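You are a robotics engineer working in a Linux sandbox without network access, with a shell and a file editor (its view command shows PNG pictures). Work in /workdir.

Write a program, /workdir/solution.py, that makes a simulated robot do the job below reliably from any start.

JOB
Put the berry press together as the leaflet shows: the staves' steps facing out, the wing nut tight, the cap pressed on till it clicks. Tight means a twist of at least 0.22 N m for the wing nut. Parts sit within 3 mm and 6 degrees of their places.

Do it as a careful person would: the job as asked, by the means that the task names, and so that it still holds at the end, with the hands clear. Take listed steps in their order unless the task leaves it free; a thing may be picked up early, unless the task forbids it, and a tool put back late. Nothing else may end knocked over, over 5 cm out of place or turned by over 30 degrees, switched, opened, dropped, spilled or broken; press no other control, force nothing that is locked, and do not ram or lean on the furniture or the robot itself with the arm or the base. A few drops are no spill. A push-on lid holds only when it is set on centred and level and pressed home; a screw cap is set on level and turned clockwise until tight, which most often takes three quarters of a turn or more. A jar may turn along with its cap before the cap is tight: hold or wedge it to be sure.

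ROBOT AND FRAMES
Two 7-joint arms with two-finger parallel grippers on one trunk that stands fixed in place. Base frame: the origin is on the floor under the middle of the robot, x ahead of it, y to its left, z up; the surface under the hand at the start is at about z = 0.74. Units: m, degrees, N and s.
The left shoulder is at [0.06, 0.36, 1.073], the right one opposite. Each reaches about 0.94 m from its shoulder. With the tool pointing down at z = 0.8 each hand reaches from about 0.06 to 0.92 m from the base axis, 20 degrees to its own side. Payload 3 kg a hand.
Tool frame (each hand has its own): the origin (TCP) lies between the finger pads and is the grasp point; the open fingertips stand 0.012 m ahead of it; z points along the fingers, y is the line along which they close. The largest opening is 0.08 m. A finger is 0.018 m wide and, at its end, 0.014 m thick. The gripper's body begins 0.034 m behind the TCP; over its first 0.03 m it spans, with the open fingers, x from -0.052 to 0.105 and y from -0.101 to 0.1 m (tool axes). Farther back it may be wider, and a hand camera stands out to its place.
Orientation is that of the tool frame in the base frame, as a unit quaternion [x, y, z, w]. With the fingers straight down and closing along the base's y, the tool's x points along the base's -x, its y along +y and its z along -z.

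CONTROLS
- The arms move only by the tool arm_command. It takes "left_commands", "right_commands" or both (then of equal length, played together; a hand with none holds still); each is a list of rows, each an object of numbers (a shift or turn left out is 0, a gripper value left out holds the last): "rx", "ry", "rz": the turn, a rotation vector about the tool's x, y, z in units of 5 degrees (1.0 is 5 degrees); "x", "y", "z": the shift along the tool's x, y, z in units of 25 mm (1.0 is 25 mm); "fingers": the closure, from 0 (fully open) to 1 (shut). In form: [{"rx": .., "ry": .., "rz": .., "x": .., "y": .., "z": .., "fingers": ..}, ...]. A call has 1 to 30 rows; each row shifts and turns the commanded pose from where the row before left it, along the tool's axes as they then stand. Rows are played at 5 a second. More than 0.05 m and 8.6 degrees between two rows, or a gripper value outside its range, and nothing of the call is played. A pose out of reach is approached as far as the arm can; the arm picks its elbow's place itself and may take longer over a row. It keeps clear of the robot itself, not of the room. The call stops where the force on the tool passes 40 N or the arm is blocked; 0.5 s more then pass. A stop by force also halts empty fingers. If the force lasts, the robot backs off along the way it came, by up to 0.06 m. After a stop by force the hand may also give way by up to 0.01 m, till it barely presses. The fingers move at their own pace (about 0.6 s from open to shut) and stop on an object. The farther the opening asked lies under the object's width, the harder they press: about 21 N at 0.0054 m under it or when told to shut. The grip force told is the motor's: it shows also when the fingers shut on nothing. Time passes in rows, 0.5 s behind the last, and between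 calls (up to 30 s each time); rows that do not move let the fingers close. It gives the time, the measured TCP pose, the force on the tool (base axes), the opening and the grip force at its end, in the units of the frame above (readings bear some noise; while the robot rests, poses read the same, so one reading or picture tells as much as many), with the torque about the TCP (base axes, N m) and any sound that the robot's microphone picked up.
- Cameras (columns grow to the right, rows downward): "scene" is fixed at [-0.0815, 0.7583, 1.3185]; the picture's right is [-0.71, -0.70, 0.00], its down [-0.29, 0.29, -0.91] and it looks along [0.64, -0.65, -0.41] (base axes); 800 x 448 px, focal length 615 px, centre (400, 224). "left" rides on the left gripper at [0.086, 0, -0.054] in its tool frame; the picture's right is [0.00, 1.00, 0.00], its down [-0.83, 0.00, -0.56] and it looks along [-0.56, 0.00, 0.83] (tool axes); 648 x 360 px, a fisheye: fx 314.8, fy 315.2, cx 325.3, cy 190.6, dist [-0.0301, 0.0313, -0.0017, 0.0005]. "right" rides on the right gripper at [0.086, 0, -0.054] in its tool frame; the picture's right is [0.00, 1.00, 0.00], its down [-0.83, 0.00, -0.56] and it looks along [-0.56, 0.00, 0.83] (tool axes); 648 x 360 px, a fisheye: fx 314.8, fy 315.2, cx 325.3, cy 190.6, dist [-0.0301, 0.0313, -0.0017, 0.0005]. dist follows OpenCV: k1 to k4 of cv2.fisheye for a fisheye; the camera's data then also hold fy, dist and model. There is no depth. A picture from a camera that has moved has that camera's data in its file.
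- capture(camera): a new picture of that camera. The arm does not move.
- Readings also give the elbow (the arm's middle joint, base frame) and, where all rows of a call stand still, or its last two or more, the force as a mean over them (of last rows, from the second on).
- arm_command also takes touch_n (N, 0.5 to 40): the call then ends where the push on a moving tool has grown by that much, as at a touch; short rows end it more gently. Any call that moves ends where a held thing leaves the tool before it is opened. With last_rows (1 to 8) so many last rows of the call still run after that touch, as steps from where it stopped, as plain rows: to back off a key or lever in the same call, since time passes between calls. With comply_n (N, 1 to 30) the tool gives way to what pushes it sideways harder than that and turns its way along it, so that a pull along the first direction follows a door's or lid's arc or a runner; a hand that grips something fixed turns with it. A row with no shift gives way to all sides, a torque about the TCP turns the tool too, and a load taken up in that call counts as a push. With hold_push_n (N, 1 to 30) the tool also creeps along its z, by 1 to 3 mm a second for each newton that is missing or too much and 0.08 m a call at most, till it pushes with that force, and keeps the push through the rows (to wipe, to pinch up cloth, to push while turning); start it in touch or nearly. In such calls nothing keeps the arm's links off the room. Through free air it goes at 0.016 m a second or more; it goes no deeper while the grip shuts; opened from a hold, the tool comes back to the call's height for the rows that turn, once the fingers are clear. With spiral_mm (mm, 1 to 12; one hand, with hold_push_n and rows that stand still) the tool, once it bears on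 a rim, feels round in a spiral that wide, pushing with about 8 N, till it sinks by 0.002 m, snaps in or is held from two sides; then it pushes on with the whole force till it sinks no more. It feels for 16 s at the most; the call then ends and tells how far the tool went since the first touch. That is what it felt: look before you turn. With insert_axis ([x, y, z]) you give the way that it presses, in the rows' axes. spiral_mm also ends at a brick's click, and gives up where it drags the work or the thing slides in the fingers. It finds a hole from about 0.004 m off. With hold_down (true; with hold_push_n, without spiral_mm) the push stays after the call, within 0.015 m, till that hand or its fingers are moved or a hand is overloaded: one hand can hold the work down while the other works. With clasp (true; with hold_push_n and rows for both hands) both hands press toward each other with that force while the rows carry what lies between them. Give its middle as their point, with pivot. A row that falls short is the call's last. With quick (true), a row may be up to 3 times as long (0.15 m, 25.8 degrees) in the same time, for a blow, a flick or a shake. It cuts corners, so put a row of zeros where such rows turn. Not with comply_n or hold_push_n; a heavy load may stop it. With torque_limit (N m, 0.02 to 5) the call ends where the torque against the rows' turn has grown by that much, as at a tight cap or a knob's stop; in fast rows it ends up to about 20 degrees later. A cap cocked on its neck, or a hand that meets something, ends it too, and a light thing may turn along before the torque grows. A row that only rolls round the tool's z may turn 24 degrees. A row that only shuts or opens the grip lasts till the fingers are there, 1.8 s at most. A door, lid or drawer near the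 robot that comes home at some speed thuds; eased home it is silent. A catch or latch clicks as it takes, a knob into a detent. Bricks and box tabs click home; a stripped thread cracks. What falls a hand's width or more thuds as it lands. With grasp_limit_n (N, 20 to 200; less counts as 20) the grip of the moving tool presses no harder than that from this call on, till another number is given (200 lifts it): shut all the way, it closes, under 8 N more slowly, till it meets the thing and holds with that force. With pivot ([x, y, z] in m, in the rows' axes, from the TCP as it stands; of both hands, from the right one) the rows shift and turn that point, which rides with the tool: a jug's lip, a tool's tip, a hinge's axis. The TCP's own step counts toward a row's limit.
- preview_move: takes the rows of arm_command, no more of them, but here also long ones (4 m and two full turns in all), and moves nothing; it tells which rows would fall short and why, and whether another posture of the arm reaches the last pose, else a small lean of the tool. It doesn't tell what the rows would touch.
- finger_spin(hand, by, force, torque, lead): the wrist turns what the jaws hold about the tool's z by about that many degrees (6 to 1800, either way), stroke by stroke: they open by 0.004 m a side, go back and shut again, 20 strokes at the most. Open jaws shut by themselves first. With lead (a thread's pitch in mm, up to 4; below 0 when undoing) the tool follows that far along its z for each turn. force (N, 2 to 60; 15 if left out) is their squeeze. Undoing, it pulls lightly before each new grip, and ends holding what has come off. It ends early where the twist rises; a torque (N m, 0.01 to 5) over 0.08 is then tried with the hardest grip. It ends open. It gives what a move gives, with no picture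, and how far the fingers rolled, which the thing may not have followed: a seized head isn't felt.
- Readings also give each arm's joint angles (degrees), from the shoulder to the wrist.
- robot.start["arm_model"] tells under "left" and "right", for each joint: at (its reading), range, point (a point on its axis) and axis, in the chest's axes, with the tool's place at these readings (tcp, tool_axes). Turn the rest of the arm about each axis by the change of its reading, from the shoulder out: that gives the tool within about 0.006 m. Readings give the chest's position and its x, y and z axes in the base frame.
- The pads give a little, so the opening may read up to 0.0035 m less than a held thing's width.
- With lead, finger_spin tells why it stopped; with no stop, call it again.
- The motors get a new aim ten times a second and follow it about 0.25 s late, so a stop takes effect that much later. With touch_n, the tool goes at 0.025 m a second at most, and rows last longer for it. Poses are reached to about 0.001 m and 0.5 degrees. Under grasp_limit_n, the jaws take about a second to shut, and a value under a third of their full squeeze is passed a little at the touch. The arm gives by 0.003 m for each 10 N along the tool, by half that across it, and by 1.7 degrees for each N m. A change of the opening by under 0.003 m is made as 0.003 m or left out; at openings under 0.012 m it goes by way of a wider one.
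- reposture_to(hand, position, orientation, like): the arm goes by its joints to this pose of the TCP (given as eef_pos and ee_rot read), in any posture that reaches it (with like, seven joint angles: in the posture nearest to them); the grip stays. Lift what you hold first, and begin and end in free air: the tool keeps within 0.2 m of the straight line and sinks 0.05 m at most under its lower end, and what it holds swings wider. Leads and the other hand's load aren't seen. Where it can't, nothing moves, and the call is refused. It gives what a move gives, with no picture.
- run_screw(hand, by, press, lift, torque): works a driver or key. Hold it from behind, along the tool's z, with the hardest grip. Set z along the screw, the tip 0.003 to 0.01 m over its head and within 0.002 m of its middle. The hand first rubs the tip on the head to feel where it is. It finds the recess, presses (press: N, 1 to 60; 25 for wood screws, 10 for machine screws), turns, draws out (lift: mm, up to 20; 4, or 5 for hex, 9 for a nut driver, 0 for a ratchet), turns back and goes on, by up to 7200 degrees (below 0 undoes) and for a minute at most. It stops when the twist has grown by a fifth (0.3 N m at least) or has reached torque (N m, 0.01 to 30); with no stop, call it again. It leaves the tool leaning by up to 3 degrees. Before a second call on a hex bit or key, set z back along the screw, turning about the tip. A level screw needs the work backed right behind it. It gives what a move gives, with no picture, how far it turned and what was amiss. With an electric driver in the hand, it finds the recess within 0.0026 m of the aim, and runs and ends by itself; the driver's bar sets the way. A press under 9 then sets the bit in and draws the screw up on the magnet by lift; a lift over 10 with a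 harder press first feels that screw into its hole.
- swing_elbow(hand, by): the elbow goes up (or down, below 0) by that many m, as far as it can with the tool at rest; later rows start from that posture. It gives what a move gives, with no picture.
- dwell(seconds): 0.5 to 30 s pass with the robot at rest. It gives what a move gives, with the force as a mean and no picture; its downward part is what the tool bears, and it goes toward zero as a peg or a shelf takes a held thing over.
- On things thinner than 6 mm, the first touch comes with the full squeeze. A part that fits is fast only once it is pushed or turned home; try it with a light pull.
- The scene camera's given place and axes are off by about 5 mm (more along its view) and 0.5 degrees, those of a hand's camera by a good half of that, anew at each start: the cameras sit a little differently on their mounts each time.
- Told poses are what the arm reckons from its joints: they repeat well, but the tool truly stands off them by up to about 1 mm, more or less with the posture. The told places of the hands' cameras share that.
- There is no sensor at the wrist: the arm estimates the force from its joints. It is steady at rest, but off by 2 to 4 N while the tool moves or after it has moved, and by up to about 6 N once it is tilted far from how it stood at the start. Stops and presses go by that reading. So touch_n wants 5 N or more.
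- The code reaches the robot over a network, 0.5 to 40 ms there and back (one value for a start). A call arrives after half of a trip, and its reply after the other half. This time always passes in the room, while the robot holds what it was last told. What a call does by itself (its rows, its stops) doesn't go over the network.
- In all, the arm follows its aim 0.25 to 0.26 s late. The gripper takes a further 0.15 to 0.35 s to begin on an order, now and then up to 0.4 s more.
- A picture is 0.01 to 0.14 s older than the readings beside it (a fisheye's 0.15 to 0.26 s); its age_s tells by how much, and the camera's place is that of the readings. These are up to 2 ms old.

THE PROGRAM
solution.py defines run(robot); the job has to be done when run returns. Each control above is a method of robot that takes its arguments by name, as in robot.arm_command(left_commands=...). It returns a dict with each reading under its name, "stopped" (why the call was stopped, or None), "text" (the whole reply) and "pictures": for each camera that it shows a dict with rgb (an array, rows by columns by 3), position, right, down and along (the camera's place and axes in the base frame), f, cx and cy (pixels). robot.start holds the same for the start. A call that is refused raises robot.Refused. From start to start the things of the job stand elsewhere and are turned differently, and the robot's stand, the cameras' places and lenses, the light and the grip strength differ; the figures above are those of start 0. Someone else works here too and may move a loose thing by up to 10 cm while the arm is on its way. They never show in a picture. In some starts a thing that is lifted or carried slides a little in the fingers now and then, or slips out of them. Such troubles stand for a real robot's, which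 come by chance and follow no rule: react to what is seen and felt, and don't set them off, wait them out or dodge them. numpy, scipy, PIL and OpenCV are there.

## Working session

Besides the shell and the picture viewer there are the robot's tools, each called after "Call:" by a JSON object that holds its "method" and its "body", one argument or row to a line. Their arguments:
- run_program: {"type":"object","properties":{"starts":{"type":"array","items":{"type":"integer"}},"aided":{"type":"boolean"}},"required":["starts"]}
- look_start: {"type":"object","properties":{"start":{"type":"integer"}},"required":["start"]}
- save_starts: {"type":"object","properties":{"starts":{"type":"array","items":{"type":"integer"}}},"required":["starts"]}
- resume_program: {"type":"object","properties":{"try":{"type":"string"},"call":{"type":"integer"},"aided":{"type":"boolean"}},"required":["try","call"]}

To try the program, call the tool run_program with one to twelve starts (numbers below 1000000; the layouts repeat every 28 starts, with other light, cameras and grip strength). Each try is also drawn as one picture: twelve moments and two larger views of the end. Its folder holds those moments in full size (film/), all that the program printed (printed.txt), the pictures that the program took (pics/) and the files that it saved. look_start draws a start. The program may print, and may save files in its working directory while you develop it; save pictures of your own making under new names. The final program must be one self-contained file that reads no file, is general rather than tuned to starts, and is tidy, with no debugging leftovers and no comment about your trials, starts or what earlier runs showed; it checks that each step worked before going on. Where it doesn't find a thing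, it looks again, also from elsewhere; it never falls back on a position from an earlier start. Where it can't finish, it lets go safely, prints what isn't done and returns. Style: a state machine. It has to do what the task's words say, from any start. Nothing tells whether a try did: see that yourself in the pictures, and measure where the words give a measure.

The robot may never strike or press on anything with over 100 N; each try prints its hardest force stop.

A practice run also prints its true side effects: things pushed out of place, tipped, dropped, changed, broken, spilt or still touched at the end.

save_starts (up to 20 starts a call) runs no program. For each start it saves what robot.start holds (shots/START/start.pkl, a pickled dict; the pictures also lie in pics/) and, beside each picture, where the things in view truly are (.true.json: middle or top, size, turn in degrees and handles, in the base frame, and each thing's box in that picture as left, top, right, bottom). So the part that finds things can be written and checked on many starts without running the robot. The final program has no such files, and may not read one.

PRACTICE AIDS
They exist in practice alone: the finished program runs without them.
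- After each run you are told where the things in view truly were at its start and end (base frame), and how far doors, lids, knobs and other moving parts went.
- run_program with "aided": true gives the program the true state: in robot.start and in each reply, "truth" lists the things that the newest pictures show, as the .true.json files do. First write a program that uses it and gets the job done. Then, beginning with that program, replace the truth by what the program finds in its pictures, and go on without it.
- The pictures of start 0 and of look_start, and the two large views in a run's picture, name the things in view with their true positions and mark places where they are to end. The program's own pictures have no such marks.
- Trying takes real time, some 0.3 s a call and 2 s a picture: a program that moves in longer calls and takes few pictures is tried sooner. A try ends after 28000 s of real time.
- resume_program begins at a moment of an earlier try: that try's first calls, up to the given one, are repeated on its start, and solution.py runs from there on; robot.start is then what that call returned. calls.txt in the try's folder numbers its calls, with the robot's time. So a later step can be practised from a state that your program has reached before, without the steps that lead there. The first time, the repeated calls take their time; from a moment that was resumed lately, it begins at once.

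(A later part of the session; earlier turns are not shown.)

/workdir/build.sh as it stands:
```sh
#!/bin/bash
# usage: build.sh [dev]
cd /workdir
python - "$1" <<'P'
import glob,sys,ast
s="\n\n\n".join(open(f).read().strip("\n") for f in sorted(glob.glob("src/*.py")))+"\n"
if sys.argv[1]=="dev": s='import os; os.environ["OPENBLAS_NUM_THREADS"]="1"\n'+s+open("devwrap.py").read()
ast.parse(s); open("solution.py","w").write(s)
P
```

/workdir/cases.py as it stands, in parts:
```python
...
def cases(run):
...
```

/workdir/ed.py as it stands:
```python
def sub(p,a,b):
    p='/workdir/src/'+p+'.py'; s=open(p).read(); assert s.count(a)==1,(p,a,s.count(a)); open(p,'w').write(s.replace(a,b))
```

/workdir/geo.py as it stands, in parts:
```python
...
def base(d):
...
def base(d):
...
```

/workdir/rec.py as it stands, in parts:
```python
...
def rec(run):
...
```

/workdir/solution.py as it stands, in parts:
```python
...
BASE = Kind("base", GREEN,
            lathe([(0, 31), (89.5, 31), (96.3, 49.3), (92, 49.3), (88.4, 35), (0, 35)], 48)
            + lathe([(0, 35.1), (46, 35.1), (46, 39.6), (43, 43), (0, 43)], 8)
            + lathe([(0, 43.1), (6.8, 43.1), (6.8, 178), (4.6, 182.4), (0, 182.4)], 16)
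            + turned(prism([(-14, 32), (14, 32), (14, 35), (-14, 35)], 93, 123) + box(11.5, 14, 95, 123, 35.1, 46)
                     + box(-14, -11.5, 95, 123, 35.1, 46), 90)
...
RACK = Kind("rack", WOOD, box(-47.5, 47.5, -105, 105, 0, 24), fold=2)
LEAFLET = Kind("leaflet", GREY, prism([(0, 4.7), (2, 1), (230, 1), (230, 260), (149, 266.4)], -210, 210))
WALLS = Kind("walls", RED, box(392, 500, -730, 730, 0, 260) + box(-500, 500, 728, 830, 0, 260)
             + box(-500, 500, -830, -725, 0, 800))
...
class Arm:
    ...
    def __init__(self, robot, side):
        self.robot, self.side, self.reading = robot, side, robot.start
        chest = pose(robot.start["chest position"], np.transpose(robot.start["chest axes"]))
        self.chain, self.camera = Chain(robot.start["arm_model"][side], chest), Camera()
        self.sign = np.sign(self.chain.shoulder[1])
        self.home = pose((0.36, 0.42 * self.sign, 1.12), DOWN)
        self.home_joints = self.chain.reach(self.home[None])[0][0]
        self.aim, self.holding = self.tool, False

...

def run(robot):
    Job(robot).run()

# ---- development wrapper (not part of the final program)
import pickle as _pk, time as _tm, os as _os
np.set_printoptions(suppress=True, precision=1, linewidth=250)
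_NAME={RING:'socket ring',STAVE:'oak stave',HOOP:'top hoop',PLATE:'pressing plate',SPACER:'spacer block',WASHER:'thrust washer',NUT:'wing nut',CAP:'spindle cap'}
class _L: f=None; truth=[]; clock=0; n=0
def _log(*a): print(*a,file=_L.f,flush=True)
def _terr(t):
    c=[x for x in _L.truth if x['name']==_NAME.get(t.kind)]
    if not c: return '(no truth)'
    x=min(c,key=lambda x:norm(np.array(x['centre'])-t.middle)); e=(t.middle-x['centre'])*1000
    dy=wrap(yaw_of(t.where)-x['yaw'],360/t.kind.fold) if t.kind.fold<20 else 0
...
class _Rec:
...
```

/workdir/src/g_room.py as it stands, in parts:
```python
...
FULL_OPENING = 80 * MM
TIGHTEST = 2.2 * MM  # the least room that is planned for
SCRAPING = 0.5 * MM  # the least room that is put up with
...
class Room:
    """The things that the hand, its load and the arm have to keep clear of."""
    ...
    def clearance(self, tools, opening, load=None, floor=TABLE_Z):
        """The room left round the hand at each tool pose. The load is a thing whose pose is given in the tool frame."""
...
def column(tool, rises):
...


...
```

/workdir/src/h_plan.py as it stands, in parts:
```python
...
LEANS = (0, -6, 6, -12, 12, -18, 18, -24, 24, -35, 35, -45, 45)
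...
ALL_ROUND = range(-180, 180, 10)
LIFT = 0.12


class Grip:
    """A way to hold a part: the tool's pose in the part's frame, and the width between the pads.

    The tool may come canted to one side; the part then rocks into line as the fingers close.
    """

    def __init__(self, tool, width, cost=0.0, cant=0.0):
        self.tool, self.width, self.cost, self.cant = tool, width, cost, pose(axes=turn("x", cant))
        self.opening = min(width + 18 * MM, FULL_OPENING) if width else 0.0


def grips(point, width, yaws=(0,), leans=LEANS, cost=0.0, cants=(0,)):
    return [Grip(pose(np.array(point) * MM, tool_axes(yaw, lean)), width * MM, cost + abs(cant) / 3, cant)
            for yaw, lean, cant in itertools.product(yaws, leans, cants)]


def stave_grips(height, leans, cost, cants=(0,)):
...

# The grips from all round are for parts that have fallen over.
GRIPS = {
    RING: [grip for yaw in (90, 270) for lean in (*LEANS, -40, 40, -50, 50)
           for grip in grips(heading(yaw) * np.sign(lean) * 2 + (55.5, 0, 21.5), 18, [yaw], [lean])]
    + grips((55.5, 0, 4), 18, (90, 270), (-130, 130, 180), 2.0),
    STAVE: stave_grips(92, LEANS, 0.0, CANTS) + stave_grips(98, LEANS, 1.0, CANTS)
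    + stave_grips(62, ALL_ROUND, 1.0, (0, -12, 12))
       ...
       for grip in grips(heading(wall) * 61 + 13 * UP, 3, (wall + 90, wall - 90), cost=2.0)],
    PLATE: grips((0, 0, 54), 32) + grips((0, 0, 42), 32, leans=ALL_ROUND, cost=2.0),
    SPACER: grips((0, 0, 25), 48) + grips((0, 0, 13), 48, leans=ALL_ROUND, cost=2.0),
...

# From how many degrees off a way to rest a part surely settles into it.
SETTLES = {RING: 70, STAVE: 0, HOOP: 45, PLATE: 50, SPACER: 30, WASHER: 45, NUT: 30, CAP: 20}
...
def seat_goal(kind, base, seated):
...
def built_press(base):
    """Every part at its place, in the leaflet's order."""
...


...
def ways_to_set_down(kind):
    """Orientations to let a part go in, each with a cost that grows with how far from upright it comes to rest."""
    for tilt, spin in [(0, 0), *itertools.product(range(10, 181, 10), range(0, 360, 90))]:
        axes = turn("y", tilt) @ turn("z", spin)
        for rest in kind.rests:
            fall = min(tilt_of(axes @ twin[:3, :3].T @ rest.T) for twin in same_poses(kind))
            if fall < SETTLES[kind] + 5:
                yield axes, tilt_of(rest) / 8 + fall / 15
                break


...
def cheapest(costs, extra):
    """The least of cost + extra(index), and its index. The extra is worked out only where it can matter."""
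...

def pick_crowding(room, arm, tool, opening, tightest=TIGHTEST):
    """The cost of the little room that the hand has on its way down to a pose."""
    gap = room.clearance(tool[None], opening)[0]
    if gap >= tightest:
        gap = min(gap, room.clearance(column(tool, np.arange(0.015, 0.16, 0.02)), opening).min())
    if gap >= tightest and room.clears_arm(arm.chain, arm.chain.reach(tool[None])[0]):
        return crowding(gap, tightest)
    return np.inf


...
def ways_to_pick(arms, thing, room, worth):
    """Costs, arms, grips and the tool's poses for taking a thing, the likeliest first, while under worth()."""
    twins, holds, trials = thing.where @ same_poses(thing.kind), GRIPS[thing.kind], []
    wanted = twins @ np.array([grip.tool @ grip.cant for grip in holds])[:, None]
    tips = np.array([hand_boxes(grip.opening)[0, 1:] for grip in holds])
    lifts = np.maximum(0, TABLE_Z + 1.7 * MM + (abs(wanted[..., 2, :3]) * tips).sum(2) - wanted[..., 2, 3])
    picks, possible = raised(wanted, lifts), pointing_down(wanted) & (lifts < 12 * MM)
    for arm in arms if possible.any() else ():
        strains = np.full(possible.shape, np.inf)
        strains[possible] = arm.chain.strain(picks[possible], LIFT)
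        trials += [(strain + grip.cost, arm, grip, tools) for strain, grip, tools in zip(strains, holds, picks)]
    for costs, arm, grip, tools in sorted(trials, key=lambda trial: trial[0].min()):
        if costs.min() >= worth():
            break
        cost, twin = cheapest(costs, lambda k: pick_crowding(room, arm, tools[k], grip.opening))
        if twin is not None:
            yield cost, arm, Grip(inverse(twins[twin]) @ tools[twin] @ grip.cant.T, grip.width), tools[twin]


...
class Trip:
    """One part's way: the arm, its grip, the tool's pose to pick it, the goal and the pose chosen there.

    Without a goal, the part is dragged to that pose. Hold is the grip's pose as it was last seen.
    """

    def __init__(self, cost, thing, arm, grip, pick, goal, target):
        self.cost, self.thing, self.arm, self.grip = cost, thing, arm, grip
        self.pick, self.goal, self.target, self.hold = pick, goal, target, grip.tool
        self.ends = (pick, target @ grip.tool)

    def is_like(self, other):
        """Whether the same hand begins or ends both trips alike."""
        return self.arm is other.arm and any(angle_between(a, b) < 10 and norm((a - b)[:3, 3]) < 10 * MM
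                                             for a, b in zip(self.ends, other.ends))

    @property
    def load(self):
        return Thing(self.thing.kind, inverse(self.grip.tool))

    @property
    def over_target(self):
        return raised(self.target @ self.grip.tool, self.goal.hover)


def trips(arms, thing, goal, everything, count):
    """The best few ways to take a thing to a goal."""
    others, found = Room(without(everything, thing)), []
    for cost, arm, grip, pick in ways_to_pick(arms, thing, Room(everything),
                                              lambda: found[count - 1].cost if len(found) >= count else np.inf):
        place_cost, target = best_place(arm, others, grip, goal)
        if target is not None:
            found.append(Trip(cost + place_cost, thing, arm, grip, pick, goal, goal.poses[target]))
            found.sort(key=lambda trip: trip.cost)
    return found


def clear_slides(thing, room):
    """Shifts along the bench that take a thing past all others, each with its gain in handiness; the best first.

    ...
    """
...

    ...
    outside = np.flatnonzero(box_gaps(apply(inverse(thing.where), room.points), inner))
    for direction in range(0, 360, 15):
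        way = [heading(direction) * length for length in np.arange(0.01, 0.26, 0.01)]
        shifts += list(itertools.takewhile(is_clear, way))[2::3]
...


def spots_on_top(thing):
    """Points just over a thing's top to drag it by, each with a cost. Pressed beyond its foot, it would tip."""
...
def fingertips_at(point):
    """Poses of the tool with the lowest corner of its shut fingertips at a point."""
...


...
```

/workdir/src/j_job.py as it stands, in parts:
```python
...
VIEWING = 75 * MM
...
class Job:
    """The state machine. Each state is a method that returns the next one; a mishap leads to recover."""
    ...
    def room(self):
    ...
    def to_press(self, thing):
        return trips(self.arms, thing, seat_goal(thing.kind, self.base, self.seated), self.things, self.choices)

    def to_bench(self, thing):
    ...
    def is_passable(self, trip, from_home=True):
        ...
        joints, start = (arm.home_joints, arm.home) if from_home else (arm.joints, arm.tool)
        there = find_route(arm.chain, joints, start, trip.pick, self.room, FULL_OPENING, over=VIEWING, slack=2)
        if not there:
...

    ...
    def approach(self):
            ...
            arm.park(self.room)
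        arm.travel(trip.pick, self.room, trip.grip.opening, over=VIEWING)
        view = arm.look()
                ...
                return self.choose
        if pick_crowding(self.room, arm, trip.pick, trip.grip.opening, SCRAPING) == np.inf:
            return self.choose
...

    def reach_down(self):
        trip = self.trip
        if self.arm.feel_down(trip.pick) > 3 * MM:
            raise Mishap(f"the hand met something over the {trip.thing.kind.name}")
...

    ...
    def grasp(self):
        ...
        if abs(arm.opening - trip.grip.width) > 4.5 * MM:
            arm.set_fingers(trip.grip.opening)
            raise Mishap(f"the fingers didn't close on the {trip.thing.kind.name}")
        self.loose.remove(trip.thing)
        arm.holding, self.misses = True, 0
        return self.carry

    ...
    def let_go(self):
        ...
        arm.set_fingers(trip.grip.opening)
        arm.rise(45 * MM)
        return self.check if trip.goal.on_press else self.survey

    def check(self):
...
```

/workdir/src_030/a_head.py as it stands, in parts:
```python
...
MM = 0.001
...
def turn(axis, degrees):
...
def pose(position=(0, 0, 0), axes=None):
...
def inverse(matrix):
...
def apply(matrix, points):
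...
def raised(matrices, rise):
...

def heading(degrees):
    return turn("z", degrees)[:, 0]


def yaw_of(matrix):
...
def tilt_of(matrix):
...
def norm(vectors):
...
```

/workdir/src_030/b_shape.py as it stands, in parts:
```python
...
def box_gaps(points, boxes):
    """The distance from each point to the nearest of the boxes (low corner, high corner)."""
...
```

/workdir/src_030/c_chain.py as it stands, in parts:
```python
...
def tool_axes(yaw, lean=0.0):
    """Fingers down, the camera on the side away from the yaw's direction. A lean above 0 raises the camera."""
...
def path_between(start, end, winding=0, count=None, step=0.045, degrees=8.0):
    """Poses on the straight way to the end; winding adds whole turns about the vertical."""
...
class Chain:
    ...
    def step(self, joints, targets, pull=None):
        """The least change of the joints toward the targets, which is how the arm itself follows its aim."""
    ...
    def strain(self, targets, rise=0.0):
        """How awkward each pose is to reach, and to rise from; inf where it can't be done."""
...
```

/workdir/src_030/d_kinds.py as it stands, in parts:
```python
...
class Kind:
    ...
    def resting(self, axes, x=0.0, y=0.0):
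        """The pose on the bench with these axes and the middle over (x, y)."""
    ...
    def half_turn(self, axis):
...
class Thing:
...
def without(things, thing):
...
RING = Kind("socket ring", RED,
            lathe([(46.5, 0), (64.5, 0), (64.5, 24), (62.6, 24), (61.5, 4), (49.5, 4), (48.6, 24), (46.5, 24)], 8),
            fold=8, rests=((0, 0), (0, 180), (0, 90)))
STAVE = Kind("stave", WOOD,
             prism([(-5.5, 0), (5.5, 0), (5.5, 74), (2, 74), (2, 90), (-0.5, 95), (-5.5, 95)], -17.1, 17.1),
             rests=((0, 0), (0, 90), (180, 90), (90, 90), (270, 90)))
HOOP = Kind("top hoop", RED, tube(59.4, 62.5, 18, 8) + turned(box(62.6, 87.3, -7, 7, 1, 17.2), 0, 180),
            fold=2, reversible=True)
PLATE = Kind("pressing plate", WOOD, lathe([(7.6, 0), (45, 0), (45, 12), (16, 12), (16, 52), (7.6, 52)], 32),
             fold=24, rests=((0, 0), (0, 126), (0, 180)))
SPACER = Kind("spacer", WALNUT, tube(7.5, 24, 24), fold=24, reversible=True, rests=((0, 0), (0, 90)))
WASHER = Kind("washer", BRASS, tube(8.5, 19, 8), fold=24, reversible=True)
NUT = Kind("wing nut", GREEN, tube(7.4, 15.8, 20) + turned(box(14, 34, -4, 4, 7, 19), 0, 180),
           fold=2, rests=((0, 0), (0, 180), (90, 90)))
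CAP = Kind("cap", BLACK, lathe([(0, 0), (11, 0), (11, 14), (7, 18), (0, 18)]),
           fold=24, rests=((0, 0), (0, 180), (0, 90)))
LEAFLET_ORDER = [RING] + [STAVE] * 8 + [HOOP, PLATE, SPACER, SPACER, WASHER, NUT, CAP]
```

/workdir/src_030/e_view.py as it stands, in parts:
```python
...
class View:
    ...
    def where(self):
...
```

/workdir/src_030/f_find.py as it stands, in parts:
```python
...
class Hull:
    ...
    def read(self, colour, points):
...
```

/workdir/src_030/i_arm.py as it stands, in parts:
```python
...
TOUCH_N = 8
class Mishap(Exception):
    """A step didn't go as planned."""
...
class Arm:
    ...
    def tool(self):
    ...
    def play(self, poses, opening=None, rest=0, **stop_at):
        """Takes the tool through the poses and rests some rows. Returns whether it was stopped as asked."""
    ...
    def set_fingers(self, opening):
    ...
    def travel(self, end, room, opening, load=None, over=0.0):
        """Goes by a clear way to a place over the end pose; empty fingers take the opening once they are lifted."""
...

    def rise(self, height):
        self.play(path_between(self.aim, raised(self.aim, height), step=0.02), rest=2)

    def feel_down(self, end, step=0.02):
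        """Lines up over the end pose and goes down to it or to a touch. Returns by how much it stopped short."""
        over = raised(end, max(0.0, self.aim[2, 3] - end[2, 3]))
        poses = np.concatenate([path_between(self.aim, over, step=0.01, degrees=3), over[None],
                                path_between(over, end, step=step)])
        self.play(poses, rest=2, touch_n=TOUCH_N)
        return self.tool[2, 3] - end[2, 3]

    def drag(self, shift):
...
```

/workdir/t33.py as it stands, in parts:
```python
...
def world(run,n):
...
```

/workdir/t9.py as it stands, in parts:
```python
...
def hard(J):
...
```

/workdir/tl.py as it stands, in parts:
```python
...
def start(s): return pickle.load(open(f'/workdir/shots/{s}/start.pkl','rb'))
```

```bash
cd /workdir; cat > t39.py <<'E'
exec(open('t33.py').read().rsplit("if __name__",1)[0])
J=world(sys.argv[1],int(sys.argv[2])); t=[t for t in J.loose if t.kind is STAVE and not t.upright][0]
print((t.middle-J.base.where[:3,3])*1000,'axis',t.where[:3,2], 'x',t.where[:3,0],'seated',[round(yaw_of(s.where)) for s in J.seated[1:]])
O=Room(without(J.things,t)); inner=t.kind.shape.bounds+np.array([[2],[-2]])*MM
print('inside',(box_gaps(apply(inverse(t.where),O.points),inner)==0).sum())
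s=clear_slides(t,O); print(len(s),[(round(float(g),2),(x*1000).astype(int)[:2].tolist()) for g,x in s[:8]])
for point,cost in spots_on_top(t):
    tools=np.array(list(fingertips_at(point))); R=J.room
    n=[sum(1 for st,T in zip(a.chain.strain(tools,LIFT),tools) if st<np.inf and pick_crowding(R,a,T,0.)<np.inf) for a in J.arms]
    print((point-J.base.where[:3,3])*1000,round(cost,1),n,flush=True)
E
(timeout 500 python t39.py 032_start114 211 > o1.txt 2>&1 & timeout 500 python t39.py 032_start114 734 > o2.txt 2>&1; wait); cat o1.txt o2.txt; ls runs/032_start114/pics | sed -n 50,62p
```

```text
[ 1.2  30.57 63.75] axis [ 0.98 -0.19  0.01] x [-0.02 -0.05  1.  ] seated [-90, 0, 180, 90]
inside 0
1 [(-0.0, [-30, 0])]
[ 3.65 31.86 74.27] 8.1 [0, 0]
[ 2.89 39.03 74.35] 8.2 [0, 0]
[10.57 24.28 74.03] 4.2 [0, 0]
[ 0.78 14.92 73.3 ] 4.3 [0, 0]
[-17.55  25.35  73.34] 4.4 [0, 0]
[21.05 20.99 74.04] 8.5 [0, 0]
[-22.68  37.73  73.93] 4.6 [0, 0]
[-29.69  33.55  73.54] 4.8 [0, 0]
[-32.62  28.    73.21] 4.8 [0, 0]
[37.24 25.22 74.35] 9.0 [0, 0]
[-42.19  31.36  73.17] 5.1 [2, 1]
[-46.42  22.98  72.63] 9.3 [0, 0]
[ 0.36 26.71 63.91] axis [ 0.98 -0.2   0.01] x [-0.02 -0.04  1.  ] seated [-90, 0, 180, 90, -45, -135]
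inside 0
8 [(0.83, [-231, 62]), (0.79, [-202, 54]), (0.68, [-173, 46]), (0.52, [-144, 38]), (0.33, [-115, 31]), (0.14, [-86, 23]), (0.04, [-57, 15]), (-0.03, [-28, 7])]
[ 2.86 28.05 74.19] 4.1 [0, 0]
[ 2.16 35.23 74.25] 4.2 [0, 0]
[ 9.7  20.4  74.01] 4.2 [0, 0]
[-0.19 11.13 73.45] 4.3 [0, 0]
[-18.41  21.73  73.48] 4.4 [0, 0]
[20.15 17.01 74.02] 4.5 [0, 0]
[-23.42  34.17  73.93] 4.6 [0, 0]
[-30.48  30.04  73.63] 4.8 [0, 0]
[-33.46  24.53  73.39] 4.8 [0, 0]
[36.36 21.05 74.25] 9.0 [0, 0]
[-43.    27.98  73.35] 5.1 [4, 0]
[-47.31  19.63  72.94] 9.3 [0, 0]
067_right.png
070_right.json
070_right.png
079_left.json
079_left.png
085_left.json
085_left.png
087_left.json
087_left.png
089_left.json
089_left.png
093_left.json
093_left.png
```

```bash
cd /workdir; cp -r src src_032; python - <<'P'
from ed import sub
sub('h_plan','''LIFT = 0.12

''','''LIFT = 0.12
LEAD = 35 * MM

''')
sub('h_plan','''    The tool may come canted to one side; the part then rocks into line as the fingers close.
    """

    def __init__(self, tool, width, cost=0.0, cant=0.0):
        self.tool, self.width, self.cost, self.cant = tool, width, cost, pose(axes=turn("x", cant))
        self.opening = min(width + 18 * MM, FULL_OPENING) if width else 0.0


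def grips(point, width, yaws=(0,), leans=LEANS, cost=0.0, cants=(0,)):
    return [Grip(pose(np.array(point) * MM, tool_axes(yaw, lean)), width * MM, cost + abs(cant) / 3, cant)
            for yaw, lean, cant in itertools.product(yaws, leans, cants)]

''','''    The tool may come canted to one side; the part then rocks into line as the fingers close. Where the part overhangs
    the fingers, they come and go along their own length, by the lead.
    """

    def __init__(self, tool, width, cost=0.0, cant=0.0, lead=0.0):
        self.tool, self.width, self.cost, self.cant, self.lead = tool, width, cost, pose(axes=turn("x", cant)), lead
        self.opening = min(width + 18 * MM, FULL_OPENING) if width else 0.0


def grips(point, width, yaws=(0,), leans=LEANS, cost=0.0, cants=(0,), lead=0.0):
    return [Grip(pose(np.array(point) * MM, tool_axes(yaw, lean)), width * MM, cost + abs(cant) / 3, cant, lead)
            for yaw, lean, cant in itertools.product(yaws, leans, cants)]


def ring_grips(leans, cost=0.0, lead=0.0):
    """Across the ring's wall, leaning along it."""
    return [grip for yaw, lean in itertools.product((90, 270), leans)
            for grip in grips(heading(yaw) * np.sign(lean) * 2 + (55.5, 0, 21.5), 18, [yaw], [lean], cost, lead=lead)]

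''')
sub('h_plan','''# The grips from all round are for parts that have fallen over.
GRIPS = {
    RING: [grip for yaw in (90, 270) for lean in (*LEANS, -40, 40, -50, 50)
           for grip in grips(heading(yaw) * np.sign(lean) * 2 + (55.5, 0, 21.5), 18, [yaw], [lean])]
    + grips((55.5, 0, 4), 18, (90, 270), (-130, 130, 180), 2.0),
''','''# The grips from all round, and those with a lead, are for parts that have fallen over.
GRIPS = {
    RING: ring_grips((*LEANS, -40, 40, -50, 50)) + ring_grips((-40, 40, 45), 2.0, LEAD)
    + [Grip(RING.half_turn("x") @ grip.tool, grip.width, 2.0, lead=LEAD) for grip in ring_grips((0, 35, 40, 45))],
''')
sub('h_plan','''grips((0, 0, 42), 32, leans=ALL_ROUND, cost=2.0),''','''grips((0, 0, 42), 32, leans=ALL_ROUND, cost=2.0, lead=LEAD),''')
sub('h_plan','''# From how many degrees off a way to rest a part surely settles into it.''','''# From how many degrees off upright a part surely settles so.''')
sub('h_plan','''            if fall < SETTLES[kind] + 5:''','''            if fall < 5 + SETTLES[kind] * (tilt_of(rest) == 0):''')
sub('h_plan','''def pick_crowding(room, arm, tool, opening, tightest=TIGHTEST):
    """The cost of the little room that the hand has on its way down to a pose."""
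    gap = room.clearance(tool[None], opening)[0]
    if gap >= tightest:
        gap = min(gap, room.clearance(column(tool, np.arange(0.015, 0.16, 0.02)), opening).min())
''','''def pick_crowding(room, arm, tool, opening, lead=0.0, tightest=TIGHTEST):
    """The cost of the little room that the hand has on its way down to a pose."""
    gap = room.clearance(tool[None], opening)[0]
    if gap >= tightest:
        entry = backed(tool, lead)
        way = np.concatenate([path_between(tool, entry, step=0.012), column(entry, np.arange(0.015, 0.16, 0.02))])
        gap = min(gap, room.clearance(way, opening).min())
''')
sub('h_plan','''        cost, twin = cheapest(costs, lambda k: pick_crowding(room, arm, tools[k], grip.opening))
        if twin is not None:
            yield cost, arm, Grip(inverse(twins[twin]) @ tools[twin] @ grip.cant.T, grip.width), tools[twin]
''','''        cost, twin = cheapest(costs, lambda k: pick_crowding(room, arm, tools[k], grip.opening, grip.lead))
        if twin is not None:
            hold = inverse(twins[twin]) @ tools[twin] @ grip.cant.T
            yield cost, arm, Grip(hold, grip.width, lead=grip.lead), tools[twin]
''')
sub('h_plan','''    @property
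    def load(self):''','''    @property
    def entry(self):
        return backed(self.pick, self.grip.lead)

    @property
    def load(self):''')
sub('h_plan','''        if target is not None:
            found.append(Trip(cost + place_cost''','''        if target is not None and (not grip.lead or pick_crowding(others, arm, pick, grip.width) < np.inf):
            found.append(Trip(cost + place_cost''')
sub('h_plan','''    for direction in range(0, 360, 15):
        way = [heading(direction) * length for length in np.arange(0.01, 0.26, 0.01)]''','''    lengthwise = np.degrees(np.arctan2(*thing.where[1::-1, 2]))
    for direction in lengthwise + np.arange(0, 360, 15):
        way = [heading(direction) * length for length in np.arange(0.01, 0.26, 0.01)]''')
sub('a_head','''def heading(degrees):''','''def backed(tool, way):
    return tool @ pose((0, 0, -way))


def heading(degrees):''')
sub('i_arm','''    def rise(self, height):
        self.play(path_between(self.aim, raised(self.aim, height), step=0.02), rest=2)

    def feel_down(self, end, step=0.02):
        """Lines up over the end pose and goes down to it or to a touch. Returns by how much it stopped short."""
        over = raised(end, max(0.0, self.aim[2, 3] - end[2, 3]))
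        poses = np.concatenate([path_between(self.aim, over, step=0.01, degrees=3), over[None],
                                path_between(over, end, step=step)])
        self.play(poses, rest=2, touch_n=TOUCH_N)
        return self.tool[2, 3] - end[2, 3]
''','''    def rise(self, height, lead=0.0):
        """Draws back along the fingers by the lead, and goes up."""
        entry = backed(self.aim, lead)
        self.play([*path_between(self.aim, entry, step=0.012), *path_between(entry, raised(entry, height), step=0.02)],
                  rest=2)

    def feel_down(self, end, step=0.02, lead=0.0):
        """Lines up over the end pose and goes down to it or to a touch. Returns by how much it stopped short."""
        entry = backed(end, lead)
        over = raised(entry, max(0.0, self.aim[2, 3] - entry[2, 3]))
        poses = [*path_between(self.aim, over, step=0.01, degrees=3), over, *path_between(over, entry, step=step),
                 *path_between(entry, end, step=step)]
        self.play(poses, rest=2, touch_n=TOUCH_N)
        return self.tool[2, 3] - end[2, 3]
''')
sub('j_job','''joints, start, trip.pick, self.room, FULL_OPENING, over=VIEWING, slack=2)''','''joints, start, trip.entry, self.room, FULL_OPENING, over=VIEWING, slack=2)''')
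sub('j_job','''arm.travel(trip.pick, self.room, trip.grip.opening, over=VIEWING)''','''arm.travel(trip.entry, self.room, trip.grip.opening, over=VIEWING)''')
sub('j_job','''trip.pick, trip.grip.opening, SCRAPING) == np.inf''','''trip.pick, trip.grip.opening, trip.grip.lead, SCRAPING) == np.inf''')
sub('j_job','''self.arm.feel_down(trip.pick) > 3 * MM''','''self.arm.feel_down(trip.pick, lead=trip.grip.lead) > 3 * MM''')
sub('j_job','''        arm.rise(45 * MM)
        return self.check if trip.goal.on_press else self.survey
''','''        arm.rise(45 * MM, 0.0 if trip.goal.on_press else trip.grip.lead)
        return self.check if trip.goal.on_press else self.survey
''')
sub('j_job','''            arm.set_fingers(trip.grip.opening)
            raise Mishap(f"the fingers didn't close''','''            arm.set_fingers(trip.grip.opening)
            arm.rise(0.0, trip.grip.lead)
            raise Mishap(f"the fingers didn't close''')
sub('j_job','''        arm.set_fingers(trip.grip.opening)
        return self.survey

    def finish''','''        arm.set_fingers(trip.grip.opening)
        arm.rise(0.0, trip.grip.lead)
        return self.survey

    def finish''')
sub('j_job','''        return trips(self.arms, thing, seat_goal(thing.kind, self.base, self.seated), self.things, self.choices)
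''','''        """Trips to the seats that no loose thing lies across."""
        goal, strays = seat_goal(thing.kind, self.base, self.seated), Room(without(self.loose, thing)).points
        shaft = thing.kind.shape.bounds + np.array([(2, 2, 2), (-2, -2, 100)]) * MM
        goal.costs[[not box_gaps(apply(inverse(seat), strays), shaft).all() for seat in goal.poses]] = np.inf
        return trips(self.arms, thing, goal, self.things, self.choices)
''')
P
./build.sh dev; awk 'length>120' src/*.py; cat > t40.py <<'E'
exec(open('t33.py').read().rsplit("if __name__",1)[0])
# every kind in every rest, in the open: steps till it is on the press
J0=world('032_start117',685); rng=np.random.default_rng(int(sys.argv[1])); built=built_press(J0.base)
for name in sys.argv[2:]:
  kind=[k for k in GRIPS if name in k.name][0]
  for r,rest in enumerate(kind.rests):
    for trial in range(3 if r else 0):
        while True:
            xy=rng.uniform((.42,-.45),(.85,.45))
            if norm(xy-J0.base.where[:2,3])>.12+kind.shape.radius and xy[0]<.86-kind.shape.radius: break
        t=Thing(kind,kind.resting(turn('z',rng.uniform(0,360))@rest,*xy)); J=Job(robot); J.base=J0.base; J.fixed=J0.fixed; J.seated=built[:LEAFLET_ORDER.index(kind)]; J.loose=[t]; J.tight=True; hard(J); out=[]; t0=time.time()
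        for i in range(5):
            try: out.append(step(J))
            except Mishap as m: out.append('STUCK'); break
            if not J.loose: break
        print('OK ' if not J.loose else 'BAD',name,round(tilt_of(rest)),(xy*1000).astype(int),' | '.join(out),round(time.time()-t0),flush=True)
E
(timeout 570 python t40.py 0 ring plate > o1.txt 2>&1 & timeout 570 python t40.py 0 spacer nut cap > o2.txt 2>&1; wait); cat o1.txt o2.txt
```

```text
OK  ring 180 [ 693 -207] soc-STAGE90:l w18 l145 z2 c20.0 | soc-STAGE20:l w18 l40 z22 c8.7 | soc:r w18 l40 z21 c8.1 8
OK  ring 180 [427 281] soc-STAGE90:l w18 l145 z2 c20.0 | soc-STAGE20:l w18 l40 z22 c8.7 | soc:l w18 l40 z21 c8.3 5
OK  ring 180 [653 391] soc-STAGE90:l w18 l145 z2 c20.0 | soc-STAGE20:l w18 l40 z22 c8.7 | soc:l w18 l40 z21 c8.3 5
OK  ring 90 [421 321] soc:l w18 l40 z21 c11.6 1
OK  ring 90 [ 733 -291] soc:r w18 l40 z21 c11.5 0
OK  ring 90 [ 652 -180] soc:l w18 l45 z21 c13.2 1
OK  plate 126 [ 432 -338] pre-STAGE50:r w32 l80 z39 c11.1 | pre:r w32 l0 z54 c2.1 6
OK  plate 126 [584 447] pre-STAGE50:l w32 l90 z42 c10.3 | pre:l w32 l0 z54 c2.1 7
OK  plate 126 [478 199] pre-STAGE50:r w32 l90 z42 c10.2 | pre:r w32 l0 z54 c2.1 13
BAD plate 180 [802 390] pre-DRAG:l l0 [-239.   26.] | pre-DRAG:l l0 [-33. -84.] | STUCK 170
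BAD plate 180 [ 665 -160] pre-DRAG:r l0 [-138. -158.] | STUCK 144
BAD plate 180 [565 -97] pre-DRAG:r l0 [ -35. -207.] | STUCK 170
OK  spacer 90 [ 693 -207] spa-STAGE30:r w48 l60 z13 c7.8 | spa:l w48 l0 z25 c2.1 14
OK  spacer 90 [427 281] spa:l w48 l45 z25 c7.7 1
OK  spacer 90 [680 206] spa:l w48 l45 z25 c9.6 1
BAD nut 180 [822 284] win-STAGE180:l w32 l180 z6 c25.4 | win-STAGE180:l w32 l180 z6 c25.3 | win-STAGE180:r w32 l180 z6 c25.3 | win-STAGE180:r w32 l180 z6 c25.3 | win-STAGE180:r w32 l170 z5 c26.1 18
BAD nut 180 [ 788 -419] win-STAGE180:r w32 l180 z6 c25.4 | win-STAGE180:r w32 l180 z6 c25.3 | win-STAGE180:l w32 l180 z6 c25.3 | win-STAGE180:l w32 l180 z6 c25.3 | win-STAGE180:r w32 l170 z5 c26.1 16
BAD nut 180 [495 326] win-STAGE180:l w68 l170 z5 c26.1 | win-STAGE180:l w68 l170 z5 c26.1 | win-STAGE180:l w68 l180 z6 c26.4 | win-STAGE180:l w68 l180 z6 c26.4 | win-STAGE180:l w32 l170 z5 c26.5 12
OK  nut 90 [548 -69] win-STAGE30:l w68 l90 z13 c12.4 | win:l w32 l0 z16 c0.4 3
OK  nut 90 [473 153] win:l w68 l50 z13 c8.6 1
OK  nut 90 [478 199] win:r w68 l50 z13 c8.6 1
BAD cap 180 [553 -12] cap-STAGE180:l w22 l170 z3 c26.0 | cap-STAGE180:l w22 l180 z4 c24.8 | cap-STAGE180:r w22 l180 z4 c24.8 | cap-STAGE180:r w22 l180 z4 c24.8 | cap-STAGE180:r w22 l170 z3 c25.6 28
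BAD cap 180 [ 821 -127] cap-STAGE180:r w22 l170 z3 c25.7 | cap-STAGE180:l w22 l180 z4 c24.8 | cap-STAGE180:l w22 l180 z4 c24.8 | cap-STAGE180:r w22 l180 z4 c24.8 | cap-STAGE180:r w22 l180 z4 c24.8 25
BAD cap 180 [565 -97] cap-STAGE180:l w22 l180 z4 c24.8 | cap-STAGE180:l w22 l180 z4 c24.8 | cap-STAGE180:r w22 l180 z4 c24.8 | cap-STAGE180:r w22 l180 z4 c24.8 | cap-STAGE180:r w22 l170 z3 c25.6 29
OK  cap 90 [517 110] cap-STAGE90:r w22 l90 z8 c14.9 | cap-STAGE20:l w22 l70 z8 c9.4 | cap:l w22 l0 z14 c1.9 10
OK  cap 90 [778 258] cap:l w22 l45 z14 c8.6 1
OK  cap 90 [ 796 -397] cap:r w22 l45 z14 c8.7 1
```

```bash
cd /workdir; python - <<'P'
from ed import sub
sub('h_plan','''# From how many degrees off upright a part surely settles so.
SETTLES = {RING: 70, STAVE: 0, HOOP: 45, PLATE: 50, SPACER: 30, WASHER: 45, NUT: 30, CAP: 20}
''','''# From how many degrees off a part surely settles upright, and into any of its other ways to rest.
SETTLES = {RING: (70, 0), STAVE: (0, 0), HOOP: (45, 0), PLATE: (50, 0), SPACER: (30, 20), WASHER: (45, 0),
           NUT: (30, 20), CAP: (20, 20)}
''')
sub('h_plan','''            if fall < 5 + SETTLES[kind] * (tilt_of(rest) == 0):''','''            if fall < SETTLES[kind][rest is not kind.rests[0]] + 5:''')
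P
./build.sh dev; (timeout 570 python t40.py 0 nut > o1.txt 2>&1 & timeout 570 python t40.py 0 cap > o2.txt 2>&1; wait); cat o1.txt o2.txt; grep -n "^choose" runs/031_start85/log.txt | tail -8; sed -n 1,30p lib.py
```

```text
OK  nut 180 [ 693 -207] win-STAGE110:r w68 l150 z3 c19.5 | win:r w68 l50 z13 c8.7 2
OK  nut 180 [427 281] win-STAGE110:l w68 l150 z3 c19.7 | win:l w68 l50 z13 c8.7 3
OK  nut 180 [680 206] win-STAGE110:l w68 l150 z3 c19.5 | win:l w68 l60 z13 c8.8 2
OK  nut 90 [822 284] win-STAGE90:l w68 l90 z13 c14.2 | win:r w68 l50 z13 c8.8 1
OK  nut 90 [ 788 -419] win:r w68 l60 z13 c8.8 1
OK  nut 90 [495 326] win-STAGE30:l w68 l80 z13 c9.7 | win:l w32 l6 z16 c0.8 17
OK  cap 180 [ 693 -207] cap-STAGE110:r w22 l150 z1 c19.0 | cap:r w22 l45 z14 c8.8 3
OK  cap 180 [427 281] cap-STAGE110:l w22 l150 z1 c19.2 | cap:l w22 l45 z14 c8.5 3
OK  cap 180 [680 206] cap-STAGE110:l w22 l150 z1 c19.0 | cap-STAGE20:l w22 l70 z8 c9.4 | cap:l w22 l0 z14 c1.9 12
OK  cap 90 [822 284] cap-STAGE90:l w22 l90 z8 c13.6 | cap:r w22 l45 z14 c8.9 2
OK  cap 90 [ 788 -419] cap:r w22 l45 z14 c8.9 1
OK  cap 90 [495 326] cap:l w22 l45 z14 c9.9 0
74:choose #229 t532.6 stave [565.1 191.1 787.5] left w34 l0 z98 c3.3 cpu4.5
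81:choose #242 t567.1 top hoop [ 734.  -161.8  749. ] left w14 l0 z14 c3.2 cpu2.1
88:choose #256 t598.1 pressing plate [425.6 318.5 766. ] left w32 l6 z54 c3.2 cpu6.3
95:choose #271 t636.0 spacer [516.3 447.3 752. ] left w48 l0 z25 c2.6 cpu6.5
102:choose #285 t670.3 spacer [716.1 521.9 752. ] left w48 l0 z25 c0.9 cpu5.3
109:choose #298 t701.5 washer [ 757.6 -355.   744. ] right w38 l0 z14 c1.2 cpu2.4
116:choose #314 t735.4 wing nut [581.3 -75.  750. ] left w32 l0 z16 c0.3 cpu1.2
142:choose #411 t989.9 cap [ 600.1 -373.1  749. ] right w22 l6 z15 c1.2 cpu2.2
exec(open('/workdir/cases.py').read())
import tl
np.set_printoptions(precision=1)
def truth_of(c,kind,near): return min([x for x in c.truth if x['name']==NAME[kind]],key=lambda x:norm(np.array(x['centre'])-near))
def true_thing(c,kind,near):
    x=truth_of(c,kind,near); R=turn('z',x['yaw'])
    return Thing(kind,pose(np.array(x['centre'])-R@kind.shape.middle,R))
def held_cases(runs,most=2):
    out=[]
    for run_ in runs:
        key=None
        for c in cases(run_):
            if c.state in('line_up','insert') and c.trip and c.trip['on_press']:
                k=tuple(c.trip['pick'][:3,3])
                if k!=key: key=k; hold=c.trip['hold']; cnt=0
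                cnt+=1
                if cnt<=most: c.hold=hold; c.kind=KIND[c.trip['kind']]; c.v=view_of(c); c.others=things_of(c); out.append(c)
    return out
def score(c,h):
    x=truth_of(c,h.kind,h.middle)
    e=(h.middle-x['centre'])*1000; ax=unit(c.tool[:3,0]*(1,1,0)); ay=np.cross(-UP,ax)
    return np.array([e@ax,e@ay,e[2],tilt_of(h.where) if tilt_of(h.where)<90 else 180-tilt_of(h.where),x['tilt'],wrap(yaw_of(h.where)-x['yaw'],360/h.kind.fold) if h.kind.fold<20 else 0])
def groups(A):
    G=[]
    for k,c in enumerate(A):
        if c.state in('locate','survey'):
            if k and A[k-1].state==c.state and len(G[-1])<18: G[-1].append(c)
            else: G.append([c])
    return G
def why_route(chain, joints, start, end, room, opening, load=None, over=0.0, slack=0.0):
```

```bash
cd /workdir; sed -n 1,60p src/e_view.py; cat cases.py | head -40; grep -n "^3[01][0-9]\b" runs/031_start85/calls.txt | cut -c1-120 | sed -n 10,18p
```

```text
# ---------------------------------------------------------------- pictures

def each_finger(kind, tool, opening):
    return [Thing(kind, tool @ flat_pose(0, 0, 0, yaw) @ pose((0, opening / 2, 0))) for yaw in (0, 180)]


def sample(image, pixels):
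    pixels = pixels.astype(np.float32).reshape(len(pixels), -1, 2)
    return cv2.remap(image, pixels[..., 0], pixels[..., 1], cv2.INTER_LINEAR, borderMode=cv2.BORDER_REPLICATE)


class Camera:
    """What is learnt about a hand's camera: how it truly sits on its mount, and how it sees the bench's colour."""

    def __init__(self):
        self.mount = np.eye(4)
        self.bench = None


class View:
    """One picture of a hand's fisheye camera."""

    COARSE = 4

    def __init__(self, picture, camera, tool, opening):
        axes = np.array([picture["right"], picture["down"], picture["along"]]).T
        self.told = pose(picture["position"], Rotation.from_matrix(axes).as_matrix())
        self.focal, self.centre = np.array([picture["f"], picture["fy"]]), np.array([picture["cx"], picture["cy"]])
        self.lens = [*picture["dist"][::-1], 1.0]
        self.camera, self.tool, self.opening = camera, tool, opening
        self.fingers = each_finger(FINGER, tool, opening)
        rgb = np.asarray(picture["rgb"], np.float32)
        self.size = np.array(rgb.shape[1::-1])
        logs = np.log(cv2.GaussianBlur(rgb, (0, 0), 0.8) + 10)
        tones = np.stack([logs[..., 0] - logs[..., 1], logs[..., 1] - logs[..., 2], logs[..., 1]], -1)
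        bench = self.bench_tone(tones)
        self.image = cv2.GaussianBlur(rgb, (0, 0), 0.5) * float(140 / np.exp(bench[2]))
        self.colours = self.classify(tones - bench, rgb[..., 0] > 248)

    @property
    def where(self):
        return self.told @ self.camera.mount

    def project(self, points, where=None):
        local = apply(inverse(self.where if where is None else where), points)
        aside = np.hypot(local[..., 0], local[..., 1]) + 1e-12
        angle = np.minimum(np.arctan2(aside, local[..., 2]), 1.5)
        bent = angle * np.polyval(self.lens, angle ** 2)
        return local[..., :2] * (bent / aside)[..., None] * self.focal + self.centre

    def coarse_rays(self):
        """The ray through the middle of each block of pixels."""
        grid = np.meshgrid(*(np.arange(self.COARSE // 2, n, self.COARSE) for n in self.size))
        flat = (np.stack(grid, -1).reshape(-1, 2) - self.centre) / self.focal
        angle = bent = norm(flat)
        for _ in range(5):
            angle = bent / np.polyval(self.lens, angle ** 2)
        return np.column_stack([unit(flat) * np.sin(angle)[:, None], np.cos(angle)]) @ self.where[:3, :3].T

import os; os.environ['OPENBLAS_NUM_THREADS']='1'
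exec(open('/workdir/dev.py').read())
from PIL import Image
import types
def cases(run):
    out=[]; f=open(f'/workdir/runs/{run}/cases.pkl','rb')
    try:
        while True: out.append(types.SimpleNamespace(**pickle.load(f),run=run))
    except EOFError: pass
    files=sorted(glob.glob(f'/workdir/runs/{run}/pics/*_*.png'),key=lambda p:int(os.path.basename(p).split('_')[0])); files=[p for p in files if not os.path.basename(p).startswith('000')]
    for c,p in zip(out,files): c.file=p; assert c.side in p
    last={c.side:c.mount for c in out}
    for c in out:
        if c.state=='locate': c.mount=last[c.side]
    return out
def view_of(c):
    cam=Camera(); cam.mount=c.mount; cam.bench=c.bench
    return View(dict(c.pic,rgb=np.array(Image.open(c.file).convert('RGB'))),cam,c.tool,c.opening)
def things_of(c): return [Thing(KIND[n],w) for n,w in c.fixed+c.seated+c.loose]
309:309 727.2 s capture
310:310 732.5 s arm_command
311:311 732.6 s capture
312:312 733.9 s arm_command
313:313 735.4 s arm_command
314:314 735.4 s capture
315:315 741.2 s arm_command
316:316 742.4 s arm_command
317:317 746.7 s arm_command
```

```bash
cd /workdir; cat > res.py <<'E'
# python res.py RUN:n ... >> solution.py   (n: a world_n file; resume at the last arm_command up to n)
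import sys,pickle,base64,io,contextlib
exec(open('lib.py').read())
from rec import rec
D={}
for a in sys.argv[1:]:
    run_,n=a.split(':'); n=int(n); R=rec(run_); C=cases(run_)
    k=max(i for i in range(n+1) if R[i][0]=='arm_command'); print('resume',run_,k,file=sys.stderr)
    D[round(R[k][2]['clock'])]=dict(model=R[0][2]['arm_model'],W=[[(a,w.tolist()) for a,w in x] for x in pickle.load(open(f'runs/{run_}/world_{n:03d}.pkl','rb'))],
        cam={c.side:(c.mount.tolist(),None if c.bench is None else np.array(c.bench).tolist()) for c in C if c.n<=n})
print('\n_D=',repr(D))
print('''
def run(robot):
    _L.f=open('log.txt','w'); _L.cases=open('cases.pkl','wb'); d=_D[min(_D,key=lambda t:abs(t-robot.start['clock']))]
    robot.start.setdefault('arm_model',d['model']); J=Job(_Rec(robot)); K={k.name:k for k in (BASE,RACK,LEAFLET,WALLS,*GRIPS)}
    J.fixed,J.seated,J.loose=[[Thing(K[a],np.array(w)) for a,w in x] for x in d['W']]; J.base=J.fixed[0]
    for a in J.arms: a.camera.mount=np.array(d['cam'][a.side][0]); a.camera.bench=np.array(d['cam'][a.side][1])
    J.arm=max(J.arms,key=lambda a:norm(a.tool[:3,3]-a.home[:3,3])); J.locate=J.survey
    if 'UNTIL' in globals():
        ch=J.choose
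        def choose(): return J.finish if UNTIL(J) else ch()
        J.choose=choose
    J.run()
''')
E
cat > flip.py <<'E'

# ---- sabotage: turn parts upside down first
_ways=ways_to_set_down; _errands=Job.errands; _flip={}
def ways_to_set_down(kind):
    if _flip.get(kind)=='on':
        for tilt,spin in itertools.product(range(70,181,10),range(0,360,90)):
            axes=turn('y',tilt)@turn('z',spin)
            if tilt>=160: yield axes,(180-tilt)/10
            elif tilt<=100 and (kind is CAP or spin in(90,270)): yield axes,12+abs(tilt-90)/8
    else: yield from _ways(kind)
def errands(J,kind):
    if kind in FLIP and _flip.get(kind)!='done':
        t=[t for t in J.loose if t.kind is kind][0]; _flip[kind]='on'
        if tilt_of(t.where)<170: return [(t,J.to_bench)]
        _flip[kind]='done'; _log('  FLIPPED',kind.name)
    return _errands(J,kind)
Job.errands=errands
E
./build.sh dev; python res.py 031_start85:314 032_start118:141 032_start117:685 >> solution.py; cat flip.py >> solution.py; echo 'FLIP=(NUT,CAP); UNTIL=lambda J: (J.seated and J.seated[-1].kind in (RING,PLATE))' >> solution.py
```

```text
resume 031_start85 313
resume 032_start118 140
resume 032_start117 684
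```

Call:
{"method": "resume_program", "body": {
  "try": "runs/031_start85",
  "call": 313,
  "aided": true
}}

```text
start 85: the program ran to its end; ended at 1805 s after 512 calls; force stops 0; side effects: none; picture: runs/033_start85/film.png
truly, at the start (base frame, m): socket ring middle [0.452, 0.011, 0.752], turned -157.0 degrees; oak stave middle [0.865, 0.441, 0.787], turned -163.0 degrees; oak stave middle [0.565, 0.192, 0.787], turned 115.0 degrees; oak stave middle [0.725, 0.21, 0.787], turned -28.0 degrees; oak stave middle [0.78, 0.194, 0.787], turned 120.0 degrees; oak stave middle [0.649, 0.342, 0.787], turned -88.0 degrees; oak stave middle [0.587, 0.299, 0.787], turned -108.0 degrees; oak stave middle [0.586, 0.465, 0.787], turned 58.0 degrees; oak stave middle [0.823, 0.12, 0.787], turned 115.0 degrees; top hoop middle [0.733, -0.16, 0.749], turned 158.0 degrees; pressing plate middle [0.426, 0.319, 0.766], turned 80.0 degrees; spacer block middle [0.516, 0.448, 0.752], turned 26.0 degrees; spacer block middle [0.716, 0.521, 0.752], turned 16.0 degrees; thrust washer middle [0.757, -0.354, 0.744], turned 32.0 degrees; wing nut middle [0.82, 0.011, 0.75], turned 17.0 degrees; spindle cap middle [0.6, -0.372, 0.749], turned 98.0 degrees
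truly, at the end (base frame, m): socket ring middle [0.68, 0.1, 0.787], turned -135.0 degrees; oak stave middle [0.68, 0.156, 0.826], turned 90.0 degrees; oak stave middle [0.624, 0.101, 0.826], turned 180.0 degrees; oak stave middle [0.679, 0.045, 0.826], turned -90.0 degrees; oak stave middle [0.72, 0.139, 0.827], turned 45.0 degrees; oak stave middle [0.736, 0.1, 0.826], turned 0.0 degrees; oak stave middle [0.641, 0.062, 0.826], turned -135.0 degrees; oak stave middle [0.719, 0.061, 0.826], turned -45.0 degrees; oak stave middle [0.641, 0.14, 0.826], turned 135.0 degrees; top hoop middle [0.68, 0.1, 0.861], turned 90.0 degrees; pressing plate middle [0.681, 0.099, 0.809], turned 29.0 degrees; spacer block middle [0.681, 0.1, 0.847], turned -15.0 degrees; spacer block middle [0.679, 0.1, 0.871], turned 1.0 degrees; thrust washer middle [0.68, 0.099, 0.887], turned 33.0 degrees; wing nut middle [0.515, -0.099, 0.756], turned -34.0 degrees; spindle cap middle [0.6, -0.372, 0.749], turned 98.0 degrees
carry: the part slipped out of the fingers
choose: no wing nut can be taken
choose: no wing nut can be taken
choose: no wing nut can be taken
choose: no wing nut can be taken
choose: no wing nut can be taken
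choose: no wing nut can be taken
NOT DONE: wing nut not on, cap not on, wing nut not tight, cap not clicked home
```

Call:
{"method": "resume_program", "body": {
  "try": "runs/032_start118",
  "call": 140,
  "aided": true
}}

```text
start 118: the program ran to its end; ended at 657 s after 160 calls; force stops 0; side effects: none; picture: runs/034_start118/film.png
truly, at the start (base frame, m): socket ring middle [0.634, -0.221, 0.752], turned -97.0 degrees; oak stave middle [0.528, 0.018, 0.787], turned 159.0 degrees; oak stave middle [0.785, -0.006, 0.787], turned 111.0 degrees; oak stave middle [0.777, 0.088, 0.787], turned -144.0 degrees; oak stave middle [0.833, 0.268, 0.787], turned 66.0 degrees; oak stave middle [0.499, 0.331, 0.787], turned -67.0 degrees; oak stave middle [0.74, 0.381, 0.787], turned -167.0 degrees; oak stave middle [0.621, 0.391, 0.787], turned 56.0 degrees; oak stave middle [0.522, -0.157, 0.787], turned -70.0 degrees; top hoop middle [0.85, -0.385, 0.749], turned 81.0 degrees; pressing plate middle [0.537, 0.143, 0.766], turned -104.0 degrees; spacer block middle [0.643, 0.123, 0.752], turned -104.0 degrees; spacer block middle [0.924, 0.274, 0.752], turned -38.0 degrees; thrust washer middle [0.629, -0.365, 0.744], turned -2.0 degrees; wing nut middle [0.486, -0.297, 0.75], turned -53.0 degrees; spindle cap middle [0.658, -0.476, 0.749], turned -32.0 degrees
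truly, at the end (base frame, m): socket ring middle [0.68, -0.05, 0.787], turned -90.0 degrees; oak stave middle [0.528, 0.018, 0.787], turned 159.0 degrees; oak stave middle [0.785, -0.006, 0.787], turned 111.0 degrees; oak stave middle [0.777, 0.088, 0.787], turned -144.0 degrees; oak stave middle [0.833, 0.268, 0.787], turned 66.0 degrees; oak stave middle [0.499, 0.331, 0.787], turned -67.0 degrees; oak stave middle [0.74, 0.381, 0.787], turned -167.0 degrees; oak stave middle [0.621, 0.391, 0.787], turned 56.0 degrees; oak stave middle [0.462, -0.118, 0.745], turned 141.0 degrees; top hoop middle [0.85, -0.385, 0.749], turned 81.0 degrees; pressing plate middle [0.537, 0.143, 0.766], turned -104.0 degrees; spacer block middle [0.643, 0.123, 0.752], turned -104.0 degrees; spacer block middle [0.924, 0.274, 0.752], turned -38.0 degrees; thrust washer middle [0.629, -0.365, 0.744], turned -2.0 degrees; wing nut middle [0.486, -0.297, 0.75], turned -53.0 degrees; spindle cap middle [0.658, -0.476, 0.749], turned -32.0 degrees
NOT DONE: stave not on, stave not on, stave not on, stave not on, stave not on, stave not on, stave not on, stave not on, top hoop not on, pressing plate not on, spacer not on, spacer not on, washer not on, wing nut not on, cap not on, wing nut not tight, cap not clicked home
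```

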